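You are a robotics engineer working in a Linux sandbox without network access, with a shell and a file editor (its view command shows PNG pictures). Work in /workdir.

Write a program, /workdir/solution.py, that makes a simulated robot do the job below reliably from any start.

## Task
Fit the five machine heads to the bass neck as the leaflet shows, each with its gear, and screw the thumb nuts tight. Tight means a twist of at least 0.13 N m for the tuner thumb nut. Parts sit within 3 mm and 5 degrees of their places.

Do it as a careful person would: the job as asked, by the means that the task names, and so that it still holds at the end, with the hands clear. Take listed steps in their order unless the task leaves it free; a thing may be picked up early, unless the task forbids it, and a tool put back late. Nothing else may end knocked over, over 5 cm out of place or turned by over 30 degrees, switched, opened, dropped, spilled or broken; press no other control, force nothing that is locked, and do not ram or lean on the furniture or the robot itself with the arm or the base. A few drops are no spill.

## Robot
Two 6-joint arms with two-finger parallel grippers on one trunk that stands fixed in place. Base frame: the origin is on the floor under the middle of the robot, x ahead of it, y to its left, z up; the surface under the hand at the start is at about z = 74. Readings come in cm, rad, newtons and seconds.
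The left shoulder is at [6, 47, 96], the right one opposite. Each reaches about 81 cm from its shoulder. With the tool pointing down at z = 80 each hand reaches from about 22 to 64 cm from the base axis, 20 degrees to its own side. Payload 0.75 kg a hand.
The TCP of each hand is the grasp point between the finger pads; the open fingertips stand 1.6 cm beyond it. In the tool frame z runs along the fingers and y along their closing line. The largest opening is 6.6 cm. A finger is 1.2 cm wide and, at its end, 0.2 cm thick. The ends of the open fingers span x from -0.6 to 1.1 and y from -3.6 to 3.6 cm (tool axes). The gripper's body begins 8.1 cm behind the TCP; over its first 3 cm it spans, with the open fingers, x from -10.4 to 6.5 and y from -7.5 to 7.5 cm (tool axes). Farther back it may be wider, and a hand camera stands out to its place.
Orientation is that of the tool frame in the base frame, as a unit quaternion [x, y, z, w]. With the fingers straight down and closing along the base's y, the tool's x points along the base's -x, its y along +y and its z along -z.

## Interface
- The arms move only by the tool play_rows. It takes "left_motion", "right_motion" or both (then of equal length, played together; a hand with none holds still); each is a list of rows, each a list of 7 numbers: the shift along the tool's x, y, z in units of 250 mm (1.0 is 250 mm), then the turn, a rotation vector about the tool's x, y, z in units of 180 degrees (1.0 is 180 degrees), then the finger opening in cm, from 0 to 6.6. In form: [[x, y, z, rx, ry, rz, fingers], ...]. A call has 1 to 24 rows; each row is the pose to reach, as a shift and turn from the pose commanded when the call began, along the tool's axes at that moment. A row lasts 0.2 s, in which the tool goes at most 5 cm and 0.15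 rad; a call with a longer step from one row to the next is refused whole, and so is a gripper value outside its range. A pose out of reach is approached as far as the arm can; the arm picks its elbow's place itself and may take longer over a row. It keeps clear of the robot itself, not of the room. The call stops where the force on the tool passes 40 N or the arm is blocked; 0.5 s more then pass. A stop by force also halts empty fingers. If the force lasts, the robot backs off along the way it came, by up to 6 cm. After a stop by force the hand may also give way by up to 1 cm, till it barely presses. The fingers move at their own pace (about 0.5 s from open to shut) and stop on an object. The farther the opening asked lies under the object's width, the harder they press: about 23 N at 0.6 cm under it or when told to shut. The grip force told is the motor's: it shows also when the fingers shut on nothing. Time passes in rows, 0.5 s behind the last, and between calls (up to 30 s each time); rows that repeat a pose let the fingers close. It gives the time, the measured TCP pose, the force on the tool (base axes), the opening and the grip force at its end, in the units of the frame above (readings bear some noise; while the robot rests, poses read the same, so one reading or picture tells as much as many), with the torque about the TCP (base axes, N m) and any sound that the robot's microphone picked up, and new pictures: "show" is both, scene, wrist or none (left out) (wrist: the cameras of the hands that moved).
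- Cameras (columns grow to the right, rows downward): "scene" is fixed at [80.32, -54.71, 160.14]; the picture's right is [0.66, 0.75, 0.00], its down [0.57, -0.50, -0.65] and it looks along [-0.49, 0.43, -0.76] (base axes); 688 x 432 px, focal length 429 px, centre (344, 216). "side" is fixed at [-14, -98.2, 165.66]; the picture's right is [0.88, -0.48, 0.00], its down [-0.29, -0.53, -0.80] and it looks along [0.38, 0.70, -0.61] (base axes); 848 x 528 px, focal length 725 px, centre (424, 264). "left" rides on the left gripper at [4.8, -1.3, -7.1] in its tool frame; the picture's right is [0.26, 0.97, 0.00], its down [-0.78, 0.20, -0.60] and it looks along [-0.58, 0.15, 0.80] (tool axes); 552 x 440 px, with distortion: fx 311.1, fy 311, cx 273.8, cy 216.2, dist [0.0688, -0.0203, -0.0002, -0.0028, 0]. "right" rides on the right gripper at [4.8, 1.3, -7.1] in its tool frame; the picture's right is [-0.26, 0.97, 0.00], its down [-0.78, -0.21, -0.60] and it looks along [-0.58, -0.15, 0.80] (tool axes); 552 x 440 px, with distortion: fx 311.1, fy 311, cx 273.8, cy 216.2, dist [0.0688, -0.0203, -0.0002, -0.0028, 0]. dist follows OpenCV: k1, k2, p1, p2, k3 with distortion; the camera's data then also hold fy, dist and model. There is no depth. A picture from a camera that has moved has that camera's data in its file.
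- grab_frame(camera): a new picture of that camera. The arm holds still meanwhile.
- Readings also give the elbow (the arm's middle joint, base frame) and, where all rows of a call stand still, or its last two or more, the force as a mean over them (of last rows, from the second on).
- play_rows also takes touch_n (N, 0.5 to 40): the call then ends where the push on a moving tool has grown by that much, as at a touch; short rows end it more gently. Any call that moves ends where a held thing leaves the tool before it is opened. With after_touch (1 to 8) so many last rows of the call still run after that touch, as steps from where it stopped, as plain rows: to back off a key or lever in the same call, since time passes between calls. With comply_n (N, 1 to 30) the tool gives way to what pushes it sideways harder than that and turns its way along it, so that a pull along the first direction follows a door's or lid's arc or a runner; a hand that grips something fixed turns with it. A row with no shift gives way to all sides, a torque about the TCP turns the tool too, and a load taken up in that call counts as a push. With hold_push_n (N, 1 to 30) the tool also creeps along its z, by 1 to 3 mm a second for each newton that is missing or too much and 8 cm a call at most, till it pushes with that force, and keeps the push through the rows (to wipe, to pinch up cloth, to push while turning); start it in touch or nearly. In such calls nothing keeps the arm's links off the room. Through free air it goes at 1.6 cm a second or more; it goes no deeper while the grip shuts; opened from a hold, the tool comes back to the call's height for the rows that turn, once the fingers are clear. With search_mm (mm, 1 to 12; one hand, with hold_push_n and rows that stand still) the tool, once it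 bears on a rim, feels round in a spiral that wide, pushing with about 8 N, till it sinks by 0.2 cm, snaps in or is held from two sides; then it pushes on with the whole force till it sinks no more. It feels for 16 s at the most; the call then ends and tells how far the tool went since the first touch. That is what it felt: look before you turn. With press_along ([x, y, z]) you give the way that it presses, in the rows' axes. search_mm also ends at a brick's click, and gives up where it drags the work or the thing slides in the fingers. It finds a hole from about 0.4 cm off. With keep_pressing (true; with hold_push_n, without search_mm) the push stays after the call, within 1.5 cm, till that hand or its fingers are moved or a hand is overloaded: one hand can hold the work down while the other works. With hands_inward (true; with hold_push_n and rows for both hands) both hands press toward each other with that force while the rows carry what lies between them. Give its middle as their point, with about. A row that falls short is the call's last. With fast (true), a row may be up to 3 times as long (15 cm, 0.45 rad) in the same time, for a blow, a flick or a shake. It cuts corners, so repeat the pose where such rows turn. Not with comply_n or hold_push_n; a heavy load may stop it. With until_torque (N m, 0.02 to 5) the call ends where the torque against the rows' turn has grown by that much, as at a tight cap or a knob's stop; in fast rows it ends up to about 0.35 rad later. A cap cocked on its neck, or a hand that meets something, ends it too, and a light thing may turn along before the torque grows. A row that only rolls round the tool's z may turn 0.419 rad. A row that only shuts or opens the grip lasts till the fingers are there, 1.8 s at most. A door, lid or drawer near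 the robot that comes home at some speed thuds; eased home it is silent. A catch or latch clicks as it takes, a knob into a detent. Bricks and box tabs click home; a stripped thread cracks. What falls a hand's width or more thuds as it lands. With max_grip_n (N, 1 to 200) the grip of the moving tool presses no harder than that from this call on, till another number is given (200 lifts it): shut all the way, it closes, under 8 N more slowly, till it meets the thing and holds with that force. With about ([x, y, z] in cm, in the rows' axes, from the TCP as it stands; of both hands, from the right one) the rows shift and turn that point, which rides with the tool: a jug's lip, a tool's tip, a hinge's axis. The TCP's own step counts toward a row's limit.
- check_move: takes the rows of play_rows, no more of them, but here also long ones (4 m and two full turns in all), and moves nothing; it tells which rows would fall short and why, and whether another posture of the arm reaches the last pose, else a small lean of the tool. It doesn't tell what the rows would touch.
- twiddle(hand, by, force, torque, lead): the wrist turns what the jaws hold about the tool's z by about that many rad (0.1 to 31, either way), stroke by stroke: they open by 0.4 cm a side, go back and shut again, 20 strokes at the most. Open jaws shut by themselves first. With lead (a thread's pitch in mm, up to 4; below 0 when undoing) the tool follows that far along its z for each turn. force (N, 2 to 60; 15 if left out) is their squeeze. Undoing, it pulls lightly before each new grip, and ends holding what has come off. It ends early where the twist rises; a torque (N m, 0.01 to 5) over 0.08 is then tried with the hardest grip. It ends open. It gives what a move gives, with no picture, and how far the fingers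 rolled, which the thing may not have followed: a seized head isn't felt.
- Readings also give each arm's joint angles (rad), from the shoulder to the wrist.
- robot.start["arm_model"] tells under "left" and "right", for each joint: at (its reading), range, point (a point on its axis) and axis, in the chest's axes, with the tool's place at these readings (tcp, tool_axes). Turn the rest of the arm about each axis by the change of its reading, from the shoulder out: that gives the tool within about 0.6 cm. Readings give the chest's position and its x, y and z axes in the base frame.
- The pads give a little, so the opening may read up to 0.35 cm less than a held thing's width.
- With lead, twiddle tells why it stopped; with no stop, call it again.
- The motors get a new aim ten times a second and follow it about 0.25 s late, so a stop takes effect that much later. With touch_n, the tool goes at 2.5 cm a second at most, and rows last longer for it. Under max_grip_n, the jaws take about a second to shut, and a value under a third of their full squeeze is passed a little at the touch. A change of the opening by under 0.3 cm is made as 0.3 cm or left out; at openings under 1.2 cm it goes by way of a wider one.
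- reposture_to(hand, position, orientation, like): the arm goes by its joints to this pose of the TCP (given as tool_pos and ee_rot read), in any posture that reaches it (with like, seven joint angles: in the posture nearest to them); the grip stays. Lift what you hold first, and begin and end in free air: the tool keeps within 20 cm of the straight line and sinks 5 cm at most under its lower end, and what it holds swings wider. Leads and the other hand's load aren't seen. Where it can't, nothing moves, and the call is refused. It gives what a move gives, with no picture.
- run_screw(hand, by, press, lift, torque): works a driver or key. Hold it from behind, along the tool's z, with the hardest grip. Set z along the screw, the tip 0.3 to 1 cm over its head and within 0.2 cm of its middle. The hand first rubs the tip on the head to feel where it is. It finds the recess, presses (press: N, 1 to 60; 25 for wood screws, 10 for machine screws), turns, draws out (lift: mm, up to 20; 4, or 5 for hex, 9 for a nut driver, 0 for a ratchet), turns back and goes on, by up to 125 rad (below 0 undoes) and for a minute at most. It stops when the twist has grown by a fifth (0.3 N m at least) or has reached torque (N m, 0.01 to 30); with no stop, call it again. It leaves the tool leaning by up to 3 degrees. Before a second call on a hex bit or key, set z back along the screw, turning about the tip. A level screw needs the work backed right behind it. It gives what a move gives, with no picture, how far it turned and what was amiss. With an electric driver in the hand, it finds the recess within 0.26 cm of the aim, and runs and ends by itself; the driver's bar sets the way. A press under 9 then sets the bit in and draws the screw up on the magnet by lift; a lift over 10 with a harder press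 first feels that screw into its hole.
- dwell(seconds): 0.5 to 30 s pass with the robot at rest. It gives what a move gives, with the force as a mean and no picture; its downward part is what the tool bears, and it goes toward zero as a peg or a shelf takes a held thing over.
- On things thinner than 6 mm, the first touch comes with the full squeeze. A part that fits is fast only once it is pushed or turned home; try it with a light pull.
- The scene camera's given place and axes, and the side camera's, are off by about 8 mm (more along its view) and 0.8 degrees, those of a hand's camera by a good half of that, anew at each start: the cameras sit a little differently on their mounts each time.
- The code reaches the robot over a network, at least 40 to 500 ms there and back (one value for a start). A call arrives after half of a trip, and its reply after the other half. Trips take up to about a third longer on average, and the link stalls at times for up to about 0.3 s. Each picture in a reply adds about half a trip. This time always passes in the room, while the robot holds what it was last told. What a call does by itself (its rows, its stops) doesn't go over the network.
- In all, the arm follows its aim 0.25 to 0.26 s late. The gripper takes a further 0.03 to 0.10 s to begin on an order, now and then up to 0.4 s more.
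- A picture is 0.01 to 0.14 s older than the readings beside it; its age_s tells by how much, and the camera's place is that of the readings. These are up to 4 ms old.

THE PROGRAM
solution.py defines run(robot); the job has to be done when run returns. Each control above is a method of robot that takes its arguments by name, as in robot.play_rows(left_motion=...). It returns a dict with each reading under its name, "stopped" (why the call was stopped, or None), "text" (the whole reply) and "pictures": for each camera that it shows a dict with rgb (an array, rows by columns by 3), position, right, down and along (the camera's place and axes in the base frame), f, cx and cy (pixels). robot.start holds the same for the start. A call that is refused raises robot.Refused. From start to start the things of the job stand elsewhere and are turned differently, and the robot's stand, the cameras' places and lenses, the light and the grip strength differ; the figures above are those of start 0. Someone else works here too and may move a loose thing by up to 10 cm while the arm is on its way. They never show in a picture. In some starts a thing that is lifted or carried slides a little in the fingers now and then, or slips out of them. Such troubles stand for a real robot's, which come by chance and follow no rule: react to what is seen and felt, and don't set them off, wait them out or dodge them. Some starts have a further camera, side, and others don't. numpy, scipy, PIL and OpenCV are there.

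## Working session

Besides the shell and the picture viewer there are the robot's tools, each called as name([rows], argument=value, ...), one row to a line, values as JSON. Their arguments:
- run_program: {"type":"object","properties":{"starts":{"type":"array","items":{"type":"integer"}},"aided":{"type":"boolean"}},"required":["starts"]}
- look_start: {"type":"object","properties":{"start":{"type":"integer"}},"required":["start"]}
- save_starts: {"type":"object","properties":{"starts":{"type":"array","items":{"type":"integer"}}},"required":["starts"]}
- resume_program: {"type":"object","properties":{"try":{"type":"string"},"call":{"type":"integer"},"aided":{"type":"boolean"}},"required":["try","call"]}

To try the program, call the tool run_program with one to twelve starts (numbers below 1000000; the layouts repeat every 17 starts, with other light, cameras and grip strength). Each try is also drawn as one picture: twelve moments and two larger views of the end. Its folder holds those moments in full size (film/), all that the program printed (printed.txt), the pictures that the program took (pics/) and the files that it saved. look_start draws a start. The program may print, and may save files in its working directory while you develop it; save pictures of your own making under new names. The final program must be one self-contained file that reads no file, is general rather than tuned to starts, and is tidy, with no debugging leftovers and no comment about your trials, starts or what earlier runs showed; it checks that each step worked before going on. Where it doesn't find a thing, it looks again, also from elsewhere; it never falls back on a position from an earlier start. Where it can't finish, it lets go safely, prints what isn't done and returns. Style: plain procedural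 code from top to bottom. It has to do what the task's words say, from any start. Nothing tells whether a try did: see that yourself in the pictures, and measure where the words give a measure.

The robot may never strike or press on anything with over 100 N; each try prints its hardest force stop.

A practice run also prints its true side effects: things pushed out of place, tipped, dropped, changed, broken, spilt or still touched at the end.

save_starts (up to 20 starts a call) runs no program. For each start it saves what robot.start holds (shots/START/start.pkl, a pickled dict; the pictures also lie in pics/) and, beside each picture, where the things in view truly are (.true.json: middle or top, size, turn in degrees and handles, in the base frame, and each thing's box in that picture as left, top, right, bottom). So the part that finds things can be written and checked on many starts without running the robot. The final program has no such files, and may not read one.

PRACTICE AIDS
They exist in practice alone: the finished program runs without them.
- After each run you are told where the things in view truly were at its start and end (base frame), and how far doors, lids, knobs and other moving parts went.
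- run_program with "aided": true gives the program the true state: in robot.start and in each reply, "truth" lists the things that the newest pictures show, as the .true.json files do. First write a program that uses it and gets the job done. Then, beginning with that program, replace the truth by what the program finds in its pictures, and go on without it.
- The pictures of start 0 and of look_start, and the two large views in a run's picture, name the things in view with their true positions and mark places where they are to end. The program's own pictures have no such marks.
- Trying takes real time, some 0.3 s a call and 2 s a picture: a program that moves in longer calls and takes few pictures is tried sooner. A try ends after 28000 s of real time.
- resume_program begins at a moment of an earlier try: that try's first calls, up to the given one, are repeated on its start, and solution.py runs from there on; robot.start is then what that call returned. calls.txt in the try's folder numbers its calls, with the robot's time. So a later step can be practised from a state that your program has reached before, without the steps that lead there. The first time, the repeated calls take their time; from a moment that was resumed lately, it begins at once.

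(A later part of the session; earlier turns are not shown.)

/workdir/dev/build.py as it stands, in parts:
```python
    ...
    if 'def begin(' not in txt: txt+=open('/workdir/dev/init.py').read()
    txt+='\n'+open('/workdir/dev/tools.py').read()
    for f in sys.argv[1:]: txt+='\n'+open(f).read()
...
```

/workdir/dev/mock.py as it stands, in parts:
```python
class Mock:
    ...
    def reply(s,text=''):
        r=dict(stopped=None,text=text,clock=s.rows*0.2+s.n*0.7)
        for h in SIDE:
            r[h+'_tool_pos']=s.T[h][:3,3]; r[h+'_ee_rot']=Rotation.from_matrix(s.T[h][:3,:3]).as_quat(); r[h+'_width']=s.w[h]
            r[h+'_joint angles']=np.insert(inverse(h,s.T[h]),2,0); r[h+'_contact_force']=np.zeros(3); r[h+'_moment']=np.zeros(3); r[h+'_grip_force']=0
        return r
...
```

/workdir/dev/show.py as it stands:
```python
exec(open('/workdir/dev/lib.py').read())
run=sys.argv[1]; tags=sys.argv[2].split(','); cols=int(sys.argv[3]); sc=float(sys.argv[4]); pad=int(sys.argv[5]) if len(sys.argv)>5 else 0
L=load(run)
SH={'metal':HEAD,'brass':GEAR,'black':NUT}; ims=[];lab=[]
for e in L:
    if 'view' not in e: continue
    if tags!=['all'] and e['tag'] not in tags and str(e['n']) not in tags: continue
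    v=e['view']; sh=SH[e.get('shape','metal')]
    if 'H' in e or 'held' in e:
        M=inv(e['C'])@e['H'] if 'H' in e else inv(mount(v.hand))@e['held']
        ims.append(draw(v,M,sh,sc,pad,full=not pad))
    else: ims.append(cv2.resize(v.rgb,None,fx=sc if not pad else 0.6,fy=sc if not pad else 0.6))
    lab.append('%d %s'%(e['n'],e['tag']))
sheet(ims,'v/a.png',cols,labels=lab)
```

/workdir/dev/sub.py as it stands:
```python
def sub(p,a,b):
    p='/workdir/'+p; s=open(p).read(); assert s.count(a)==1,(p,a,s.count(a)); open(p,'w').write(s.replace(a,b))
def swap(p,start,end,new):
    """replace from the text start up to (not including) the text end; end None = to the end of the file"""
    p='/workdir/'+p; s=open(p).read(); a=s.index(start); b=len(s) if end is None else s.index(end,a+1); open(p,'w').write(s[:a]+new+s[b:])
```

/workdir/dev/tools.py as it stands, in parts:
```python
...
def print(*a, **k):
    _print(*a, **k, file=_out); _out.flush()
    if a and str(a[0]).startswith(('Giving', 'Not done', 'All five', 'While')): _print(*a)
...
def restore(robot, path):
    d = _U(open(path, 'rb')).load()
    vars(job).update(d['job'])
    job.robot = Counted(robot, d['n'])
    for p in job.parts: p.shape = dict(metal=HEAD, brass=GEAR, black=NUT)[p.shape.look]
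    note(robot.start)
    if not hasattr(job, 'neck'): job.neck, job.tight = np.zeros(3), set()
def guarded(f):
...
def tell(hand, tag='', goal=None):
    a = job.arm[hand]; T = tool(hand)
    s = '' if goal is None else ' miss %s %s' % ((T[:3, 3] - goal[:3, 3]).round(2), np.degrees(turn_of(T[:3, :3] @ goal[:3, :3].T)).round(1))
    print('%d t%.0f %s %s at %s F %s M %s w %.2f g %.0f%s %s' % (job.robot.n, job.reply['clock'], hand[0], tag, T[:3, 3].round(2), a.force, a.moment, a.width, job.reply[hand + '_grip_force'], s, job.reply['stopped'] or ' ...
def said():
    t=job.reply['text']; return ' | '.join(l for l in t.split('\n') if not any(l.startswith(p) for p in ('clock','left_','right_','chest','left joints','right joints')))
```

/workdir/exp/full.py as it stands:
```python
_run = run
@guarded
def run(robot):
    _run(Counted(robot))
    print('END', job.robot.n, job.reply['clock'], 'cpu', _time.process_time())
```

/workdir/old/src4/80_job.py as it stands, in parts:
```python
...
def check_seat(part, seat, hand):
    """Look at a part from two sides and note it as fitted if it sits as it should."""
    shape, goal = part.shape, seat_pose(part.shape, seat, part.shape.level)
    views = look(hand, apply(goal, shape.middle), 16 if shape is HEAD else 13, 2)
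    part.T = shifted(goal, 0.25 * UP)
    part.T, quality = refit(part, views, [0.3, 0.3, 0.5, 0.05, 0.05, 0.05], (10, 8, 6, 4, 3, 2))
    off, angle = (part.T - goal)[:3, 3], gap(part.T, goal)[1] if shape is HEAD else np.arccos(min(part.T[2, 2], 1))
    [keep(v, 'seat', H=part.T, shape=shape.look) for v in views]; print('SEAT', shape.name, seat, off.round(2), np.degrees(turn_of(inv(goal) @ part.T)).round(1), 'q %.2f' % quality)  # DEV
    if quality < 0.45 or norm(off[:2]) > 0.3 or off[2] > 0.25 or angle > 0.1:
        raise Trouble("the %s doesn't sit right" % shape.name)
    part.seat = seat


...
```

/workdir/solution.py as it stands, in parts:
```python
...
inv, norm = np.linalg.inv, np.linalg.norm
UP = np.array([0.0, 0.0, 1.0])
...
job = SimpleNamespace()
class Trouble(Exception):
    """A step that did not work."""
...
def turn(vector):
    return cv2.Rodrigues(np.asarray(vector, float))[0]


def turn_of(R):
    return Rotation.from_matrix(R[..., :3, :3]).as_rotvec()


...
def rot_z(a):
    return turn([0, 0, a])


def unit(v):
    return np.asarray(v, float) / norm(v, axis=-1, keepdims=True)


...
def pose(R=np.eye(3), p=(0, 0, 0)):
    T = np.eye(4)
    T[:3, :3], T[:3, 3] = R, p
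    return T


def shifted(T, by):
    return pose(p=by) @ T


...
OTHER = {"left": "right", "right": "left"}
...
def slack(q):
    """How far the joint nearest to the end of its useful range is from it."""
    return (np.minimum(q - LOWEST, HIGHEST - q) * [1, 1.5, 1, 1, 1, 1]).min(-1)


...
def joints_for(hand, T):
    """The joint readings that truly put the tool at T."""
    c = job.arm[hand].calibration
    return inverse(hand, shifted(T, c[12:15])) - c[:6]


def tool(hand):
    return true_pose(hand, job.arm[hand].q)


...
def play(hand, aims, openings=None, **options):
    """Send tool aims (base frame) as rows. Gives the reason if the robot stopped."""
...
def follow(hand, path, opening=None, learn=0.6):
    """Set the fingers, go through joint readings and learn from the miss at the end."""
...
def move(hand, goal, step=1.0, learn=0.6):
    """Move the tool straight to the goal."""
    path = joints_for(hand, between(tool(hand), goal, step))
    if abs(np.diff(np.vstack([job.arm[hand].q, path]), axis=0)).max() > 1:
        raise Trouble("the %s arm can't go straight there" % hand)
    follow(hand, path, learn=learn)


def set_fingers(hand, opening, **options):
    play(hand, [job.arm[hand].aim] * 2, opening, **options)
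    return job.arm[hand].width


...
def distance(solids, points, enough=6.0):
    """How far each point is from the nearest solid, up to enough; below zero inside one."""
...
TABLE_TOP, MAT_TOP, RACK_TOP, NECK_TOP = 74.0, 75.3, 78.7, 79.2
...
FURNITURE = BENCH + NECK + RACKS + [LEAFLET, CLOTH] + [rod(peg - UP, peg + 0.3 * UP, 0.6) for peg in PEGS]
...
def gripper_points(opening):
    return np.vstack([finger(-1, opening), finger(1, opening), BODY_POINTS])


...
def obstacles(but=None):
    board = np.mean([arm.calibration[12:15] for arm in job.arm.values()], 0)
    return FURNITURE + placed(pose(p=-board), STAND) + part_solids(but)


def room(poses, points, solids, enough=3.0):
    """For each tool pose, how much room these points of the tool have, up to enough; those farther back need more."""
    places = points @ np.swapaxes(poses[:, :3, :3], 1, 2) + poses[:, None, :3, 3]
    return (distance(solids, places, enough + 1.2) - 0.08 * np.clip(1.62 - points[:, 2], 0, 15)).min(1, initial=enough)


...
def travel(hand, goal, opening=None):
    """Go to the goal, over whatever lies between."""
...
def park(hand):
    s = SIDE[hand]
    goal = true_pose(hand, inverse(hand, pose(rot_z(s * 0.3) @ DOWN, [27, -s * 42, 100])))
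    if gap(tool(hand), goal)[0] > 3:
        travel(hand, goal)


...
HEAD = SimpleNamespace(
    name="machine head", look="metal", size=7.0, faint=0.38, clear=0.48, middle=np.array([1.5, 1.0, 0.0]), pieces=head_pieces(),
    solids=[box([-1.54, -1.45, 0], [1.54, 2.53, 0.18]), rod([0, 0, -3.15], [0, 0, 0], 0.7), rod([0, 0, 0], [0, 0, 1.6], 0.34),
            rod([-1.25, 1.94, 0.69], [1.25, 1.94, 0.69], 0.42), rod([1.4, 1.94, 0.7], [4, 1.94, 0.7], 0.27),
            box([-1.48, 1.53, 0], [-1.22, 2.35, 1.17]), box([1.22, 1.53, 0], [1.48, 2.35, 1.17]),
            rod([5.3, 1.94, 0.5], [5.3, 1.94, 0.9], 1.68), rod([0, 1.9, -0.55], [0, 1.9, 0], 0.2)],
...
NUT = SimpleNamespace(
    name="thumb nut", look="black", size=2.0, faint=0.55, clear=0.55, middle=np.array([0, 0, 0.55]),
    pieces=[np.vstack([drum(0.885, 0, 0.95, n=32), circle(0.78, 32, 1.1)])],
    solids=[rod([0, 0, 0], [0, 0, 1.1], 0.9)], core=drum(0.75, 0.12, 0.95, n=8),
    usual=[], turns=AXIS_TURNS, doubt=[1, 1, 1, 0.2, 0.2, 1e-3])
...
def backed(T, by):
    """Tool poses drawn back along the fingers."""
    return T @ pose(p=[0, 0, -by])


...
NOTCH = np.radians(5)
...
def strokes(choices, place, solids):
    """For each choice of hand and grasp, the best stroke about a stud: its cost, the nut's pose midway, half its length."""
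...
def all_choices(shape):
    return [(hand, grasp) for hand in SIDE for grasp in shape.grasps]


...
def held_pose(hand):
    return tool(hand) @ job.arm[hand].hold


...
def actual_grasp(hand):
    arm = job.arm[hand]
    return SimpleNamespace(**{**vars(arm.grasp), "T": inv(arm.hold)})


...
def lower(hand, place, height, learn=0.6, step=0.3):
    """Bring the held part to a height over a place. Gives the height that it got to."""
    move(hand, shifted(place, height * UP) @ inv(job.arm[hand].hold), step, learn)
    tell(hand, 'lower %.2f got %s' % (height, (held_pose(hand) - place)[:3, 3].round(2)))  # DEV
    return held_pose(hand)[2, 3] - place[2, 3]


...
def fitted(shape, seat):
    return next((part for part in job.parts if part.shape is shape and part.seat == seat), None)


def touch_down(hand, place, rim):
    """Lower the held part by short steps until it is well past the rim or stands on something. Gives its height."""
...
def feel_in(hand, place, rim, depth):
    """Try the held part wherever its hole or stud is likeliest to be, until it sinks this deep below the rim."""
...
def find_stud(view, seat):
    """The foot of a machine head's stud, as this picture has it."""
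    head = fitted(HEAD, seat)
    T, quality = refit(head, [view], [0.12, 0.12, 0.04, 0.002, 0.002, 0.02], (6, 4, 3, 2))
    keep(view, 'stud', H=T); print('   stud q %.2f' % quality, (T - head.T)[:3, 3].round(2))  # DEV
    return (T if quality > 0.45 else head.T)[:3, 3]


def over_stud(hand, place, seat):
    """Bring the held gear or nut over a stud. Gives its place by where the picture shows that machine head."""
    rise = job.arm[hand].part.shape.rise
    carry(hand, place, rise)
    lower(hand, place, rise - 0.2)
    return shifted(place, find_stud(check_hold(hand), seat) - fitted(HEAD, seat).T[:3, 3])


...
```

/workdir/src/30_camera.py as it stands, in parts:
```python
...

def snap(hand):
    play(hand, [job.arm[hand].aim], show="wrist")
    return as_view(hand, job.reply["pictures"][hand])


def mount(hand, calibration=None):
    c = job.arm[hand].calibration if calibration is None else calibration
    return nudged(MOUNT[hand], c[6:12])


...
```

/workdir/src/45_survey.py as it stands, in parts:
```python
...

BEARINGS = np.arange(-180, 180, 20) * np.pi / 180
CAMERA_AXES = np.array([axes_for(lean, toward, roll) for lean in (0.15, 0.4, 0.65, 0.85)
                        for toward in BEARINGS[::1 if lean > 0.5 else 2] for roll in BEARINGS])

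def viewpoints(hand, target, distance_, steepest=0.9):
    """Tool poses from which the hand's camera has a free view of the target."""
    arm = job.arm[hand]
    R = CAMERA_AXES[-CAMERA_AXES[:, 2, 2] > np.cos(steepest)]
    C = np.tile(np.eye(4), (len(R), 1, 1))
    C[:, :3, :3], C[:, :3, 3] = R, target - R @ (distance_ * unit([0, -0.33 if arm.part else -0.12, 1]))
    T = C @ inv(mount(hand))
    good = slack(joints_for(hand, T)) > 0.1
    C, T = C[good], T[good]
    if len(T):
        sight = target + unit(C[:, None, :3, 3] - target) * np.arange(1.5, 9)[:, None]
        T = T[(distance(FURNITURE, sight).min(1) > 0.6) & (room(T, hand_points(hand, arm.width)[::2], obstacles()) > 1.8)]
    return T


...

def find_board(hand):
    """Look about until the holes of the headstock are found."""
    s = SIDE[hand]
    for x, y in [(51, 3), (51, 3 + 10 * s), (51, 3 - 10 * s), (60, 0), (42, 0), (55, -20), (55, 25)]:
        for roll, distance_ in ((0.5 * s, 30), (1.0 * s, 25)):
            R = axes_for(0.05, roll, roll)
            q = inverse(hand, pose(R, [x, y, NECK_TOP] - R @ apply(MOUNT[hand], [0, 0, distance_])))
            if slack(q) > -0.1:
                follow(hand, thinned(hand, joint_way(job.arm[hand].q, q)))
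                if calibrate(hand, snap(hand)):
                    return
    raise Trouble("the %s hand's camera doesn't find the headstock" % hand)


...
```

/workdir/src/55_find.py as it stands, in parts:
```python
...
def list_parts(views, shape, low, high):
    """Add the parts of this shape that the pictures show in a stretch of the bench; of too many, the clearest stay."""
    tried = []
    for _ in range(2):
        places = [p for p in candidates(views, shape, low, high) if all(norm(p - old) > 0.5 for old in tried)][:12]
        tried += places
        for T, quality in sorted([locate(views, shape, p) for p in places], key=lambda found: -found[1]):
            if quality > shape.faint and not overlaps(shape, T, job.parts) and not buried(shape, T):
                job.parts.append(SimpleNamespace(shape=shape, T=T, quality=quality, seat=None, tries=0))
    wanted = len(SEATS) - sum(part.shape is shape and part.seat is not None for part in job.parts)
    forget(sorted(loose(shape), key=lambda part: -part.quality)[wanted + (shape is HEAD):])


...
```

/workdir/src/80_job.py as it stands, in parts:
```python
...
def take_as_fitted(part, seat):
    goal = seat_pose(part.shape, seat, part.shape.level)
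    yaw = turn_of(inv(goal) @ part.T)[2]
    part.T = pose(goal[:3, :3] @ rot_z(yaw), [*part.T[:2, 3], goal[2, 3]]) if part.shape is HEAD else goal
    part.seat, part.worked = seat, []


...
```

```bash
cd /workdir && sed -n '5p;15p;30p;45p;60p' /tmp/mem.log; nproc; rm -f v/a.png; python3 dev/show.py 041 seat 5 4 22
```

```text
02:50:15 414 3570 3 0.42
02:51:55 417 3566 3 0.13
02:54:26 414 3569 3 0.01
02:56:56 417 3567 3 0.00
02:59:26 400 3584 3 0.00
2
```

View /workdir/v/a.png

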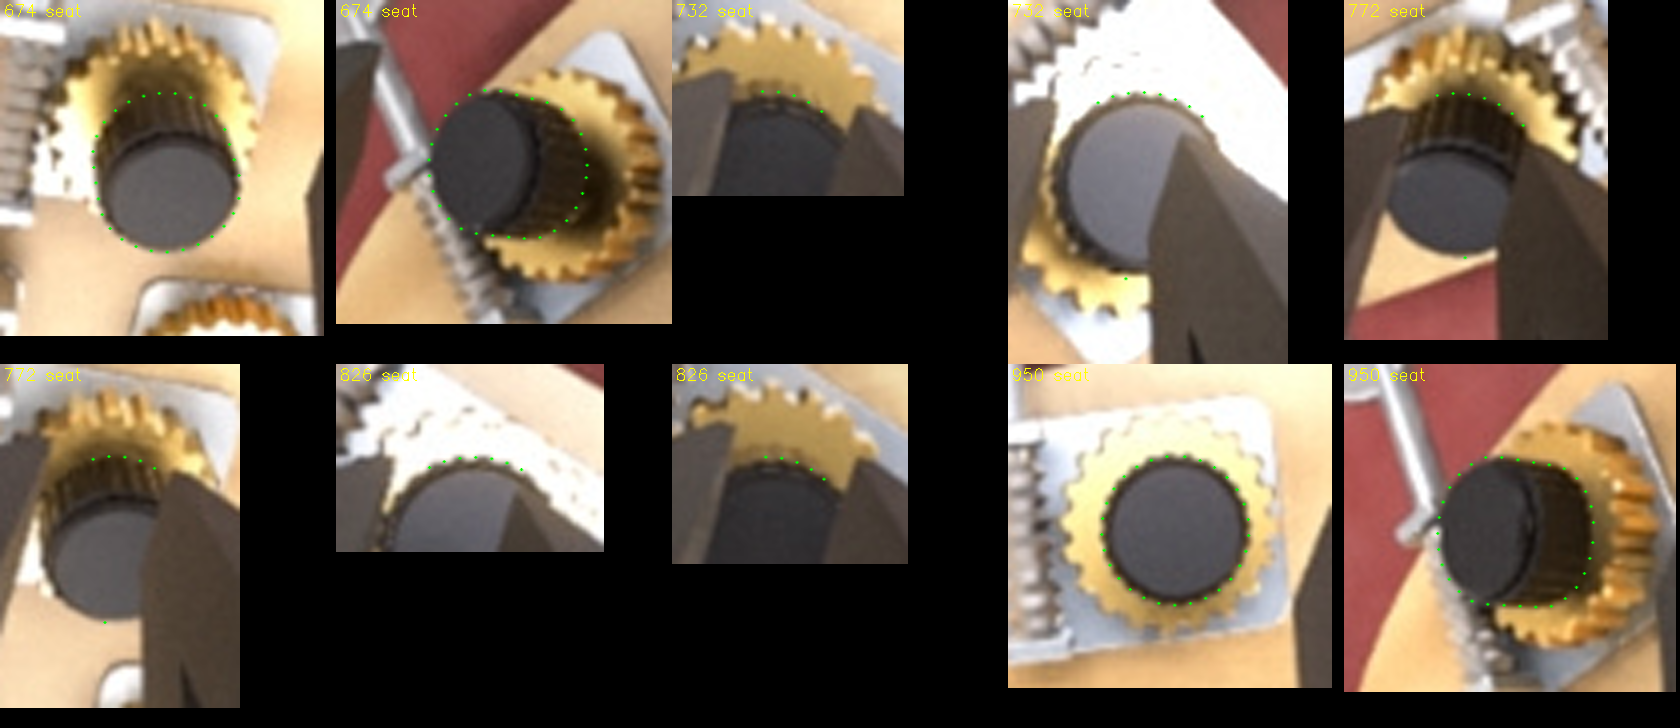

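```bash
cd /workdir && cat > src/70_screw.py <<'E'


# ---------------------------------------------------------------- screwing a thumb nut

FLAT = np.pi / 4      # a nut has eight flats and settles between the fingers on a pair of them
RUN = 42              # flats by which a nut surely runs free from the tip of the stud
GRIP_LEVEL = 1.05     # the fingers work as on a nut this far over the headstock
PRESS = 0.15          # and aim this much lower while they turn it


def swing(hand, midway, grasp, angle, height=0.0, opening=None, learn=0.0):
    """Turn the hand about the upright axis of a nut, to an angle from midway."""
    now = turn_of(inv(midway) @ tool(hand) @ inv(grasp.T))[2]
    angles = np.linspace(now, angle, int(abs(angle - now) / 0.135) + 2)[1:]
    poses = np.array([shifted(midway, height * UP) @ pose(rot_z(a)) for a in angles]) @ grasp.T
    follow(hand, joints_for(hand, poses), opening, learn)


def stroke(hand, midway, grasp, half, steps, grip=True):
    """Go back with open fingers, grip the nut and turn it on by steps. Gives the twist that is felt after each."""
    arm, twists = job.arm[hand], []
    swing(hand, midway, grasp, half, 0, grasp.opening, 0.5)
    for angle in np.linspace(half, -half, steps + 1)[1:]:
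        swing(hand, midway, grasp, angle, -PRESS * grip, 0 if grip else None)
        twists.append(arm.moment[2])
        aside = (tool(hand) @ inv(grasp.T) - midway)[:3, 3]
        print('   stroke %d %s a %.2f Mz %.2f w %.2f g %.0f F %s at %s %s' % (job.robot.n, 'grip' if grip else 'idle', angle, arm.moment[2], arm.width, job.reply[hand + '_grip_force'], arm.force, aside.round(2), said()[:200] if 'heard' in said() or 'crack' in said() else ''))  # DEV
        if arm.width < 1.2:
            raise Trouble("the thumb nut isn't between the fingers")
        if norm(aside[:2]) > 0.4:
            break
    return np.array(twists)


def insert_nut(hand, place, seat):
    """Set the nut on the tip of the stud, turn it back until its thread can take, and give it a first turn."""
    arm, grasp, nut = job.arm[hand], job.arm[hand].grasp, job.arm[hand].part
    half = strokes([(hand, grasp)], place, obstacles())[2][0]
    place = over_stud(hand, place, seat)
    beside = shifted(place, 0.35 * tool(hand)[:3, 1] * [1, 1, 0])
    rim = touch_down(hand, beside, 0.14)
    lower(hand, beside, rim + 0.6, 0)
    feel_in(hand, place, rim, 0.085)
    midway = pose(place[:3, :3], held_pose(hand)[:3, 3])
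    swing(hand, midway, actual_grasp(hand), half, -PRESS)
    swing(hand, midway, actual_grasp(hand), -half, -PRESS - 0.05)
    tell(hand, 'first turn, half %.2f rim %.2f' % (half, rim))  # DEV
    nut.T, nut.flats, arm.part = held_pose(hand), round(2 * half / FLAT), None
    midway[2, 3] = NECK_TOP + GRIP_LEVEL + 0.2
    while nut.flats < 8:
        stroke(hand, midway, grasp, half, 1)
        nut.flats += round(2 * half / FLAT)
    set_fingers(hand, grasp.opening)
    move(hand, backed(tool(hand), 3), 0.6)


def tighten(nut, seat):
    """Run a nut down its stud, then go on by short strokes until it stands against the hardest grip. Gives the hand."""
    choices, place = all_choices(NUT), pose(p=[*fitted(HEAD, seat).T[:2, 3], NECK_TOP + GRIP_LEVEL])
    costs, middles, halves = strokes(choices, shifted(place, 0.2 * UP), obstacles(nut))
    k = np.argmin(costs + 0.5 * np.bincount(nut.worked, minlength=len(costs)))
    if np.isinf(costs[k]):
        raise Trouble("no hand can turn the thumb nut")
    (hand, grasp), midway, half = choices[k], shifted(middles[k], -0.2 * UP), halves[k]
    print('TIGHTEN', job.robot.n, 't%.0f' % job.reply['clock'], seat, hand, 'lean', np.degrees(np.arcsin(grasp.T[2, 0])).round(), 'half %.2f cost %.2f' % (half, costs[k]))  # DEV
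    nut.worked.append(k)
    park(OTHER[hand])
    travel(hand, backed(midway @ grasp.T, 3), grasp.opening)
    move(hand, backed(midway @ grasp.T, 2.2), 0.5)
    midway[:2, 3] = find_stud(snap(hand), seat)[:2]
    for back in (1.2, 0.5, 0.0):
        move(hand, backed(midway @ grasp.T, back), 0.4)
    idle = stroke(hand, midway, grasp, half, 1, False)[0]
    while nut.flats < RUN:
        nut.flats += round(2 * half / FLAT) if stroke(hand, midway, grasp, half, 1)[0] < idle + 0.17 else RUN
    half, firm = min(half, 5 * NOTCH), 0
    idle = np.median(stroke(hand, midway, grasp, half, 3, False))
    for _ in range(30):
        firm = firm + 1 if stroke(hand, midway, grasp, half, 3).max() > idle + 0.1 else 0
        print('   firm', firm)  # DEV
        if firm == 4:
            break
    set_fingers(hand, grasp.opening)
    move(hand, backed(tool(hand), 3), 0.6)
    if firm < 4:
        raise Trouble("the thumb nut doesn't get tight")
    return hand
E
cat > /tmp/ed.py <<'E'
exec(open('/workdir/dev/sub.py').read())
sub('src/80_job.py','part.seat, part.worked = seat, []','part.seat = seat')
sub('src/55_find.py','seat=None, tries=0)','seat=None, tries=0, flats=0, worked=[])')
sub('src/30_camera.py','''def snap(hand):
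    play(hand, [job.arm[hand].aim], show="wrist")''','''def snap(hand, opening=None):
    play(hand, [job.arm[hand].aim], opening, show="wrist")''')
swap('src/45_survey.py','def viewpoints(','def find_board','''def viewpoints(hand, target, distance_, steepest):
    """Tool poses from which the hand's camera has a free view of the target."""
    R = CAMERA_AXES[-CAMERA_AXES[:, 2, 2] > np.cos(steepest)]
    C = np.tile(np.eye(4), (len(R), 1, 1))
    C[:, :3, :3], C[:, :3, 3] = R, target - R @ (distance_ * unit([0, -0.12, 1]))
    T = C @ inv(mount(hand))
    sight = target + unit(C[:, None, :3, 3] - target) * np.arange(1.5, 9)[:, None]
    T = T[(slack(joints_for(hand, T)) > 0.1) & (distance(FURNITURE, sight, 1).min(1) > 0.6)]
    return T[room(T, gripper_points(max(job.arm[hand].width, LOOKING))[::2], obstacles()) > 1.8]


def look(hand, target, distance_, count=1, steepest=0.9):
    """Pictures of the target from well different directions."""
    park(OTHER[hand])
    arm = job.arm[hand]
    for farther in (1, 1.2, 1.5, 1.9):
        choices = viewpoints(hand, target, distance_ * farther, steepest)
        if len(choices) > 15:
            break
    if not len(choices):
        raise Trouble("the %s hand's camera can't get a view" % hand)
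    joints, directions = joints_for(hand, choices), unit((choices @ mount(hand))[:, :3, 3] - target)
    views, apart = [], np.full(len(choices), 1.0)
    for _ in range(count):
        k = np.argmax(apart - 0.1 * abs(joints - arm.q).max(1) + 0.3 * np.minimum(slack(joints), 0.4))
        travel(hand, choices[k])
        views.append(snap(hand, max(arm.opening, LOOKING)))
        apart = np.minimum(apart, norm(directions - directions[k], axis=1))
    return views


''')
sub('src/45_survey.py','BEARINGS = ','LOOKING = 4.2   # the least opening that leaves the camera a free view between the fingers\nBEARINGS = ')
sub('dev/tools.py',"    if not hasattr(job, 'neck')","    for p in job.parts: vars(p).setdefault('flats', 0); vars(p).setdefault('worked', [])\n    if not hasattr(job, 'neck')")
E
python3 /tmp/ed.py; python3 -c "import numpy as np; print(np.bincount([],minlength=3))"; python3 dev/build.py exp/full.py; python3 -m pyflakes solution.py 2>/dev/null | head
```

```text
[0 0 0]
```

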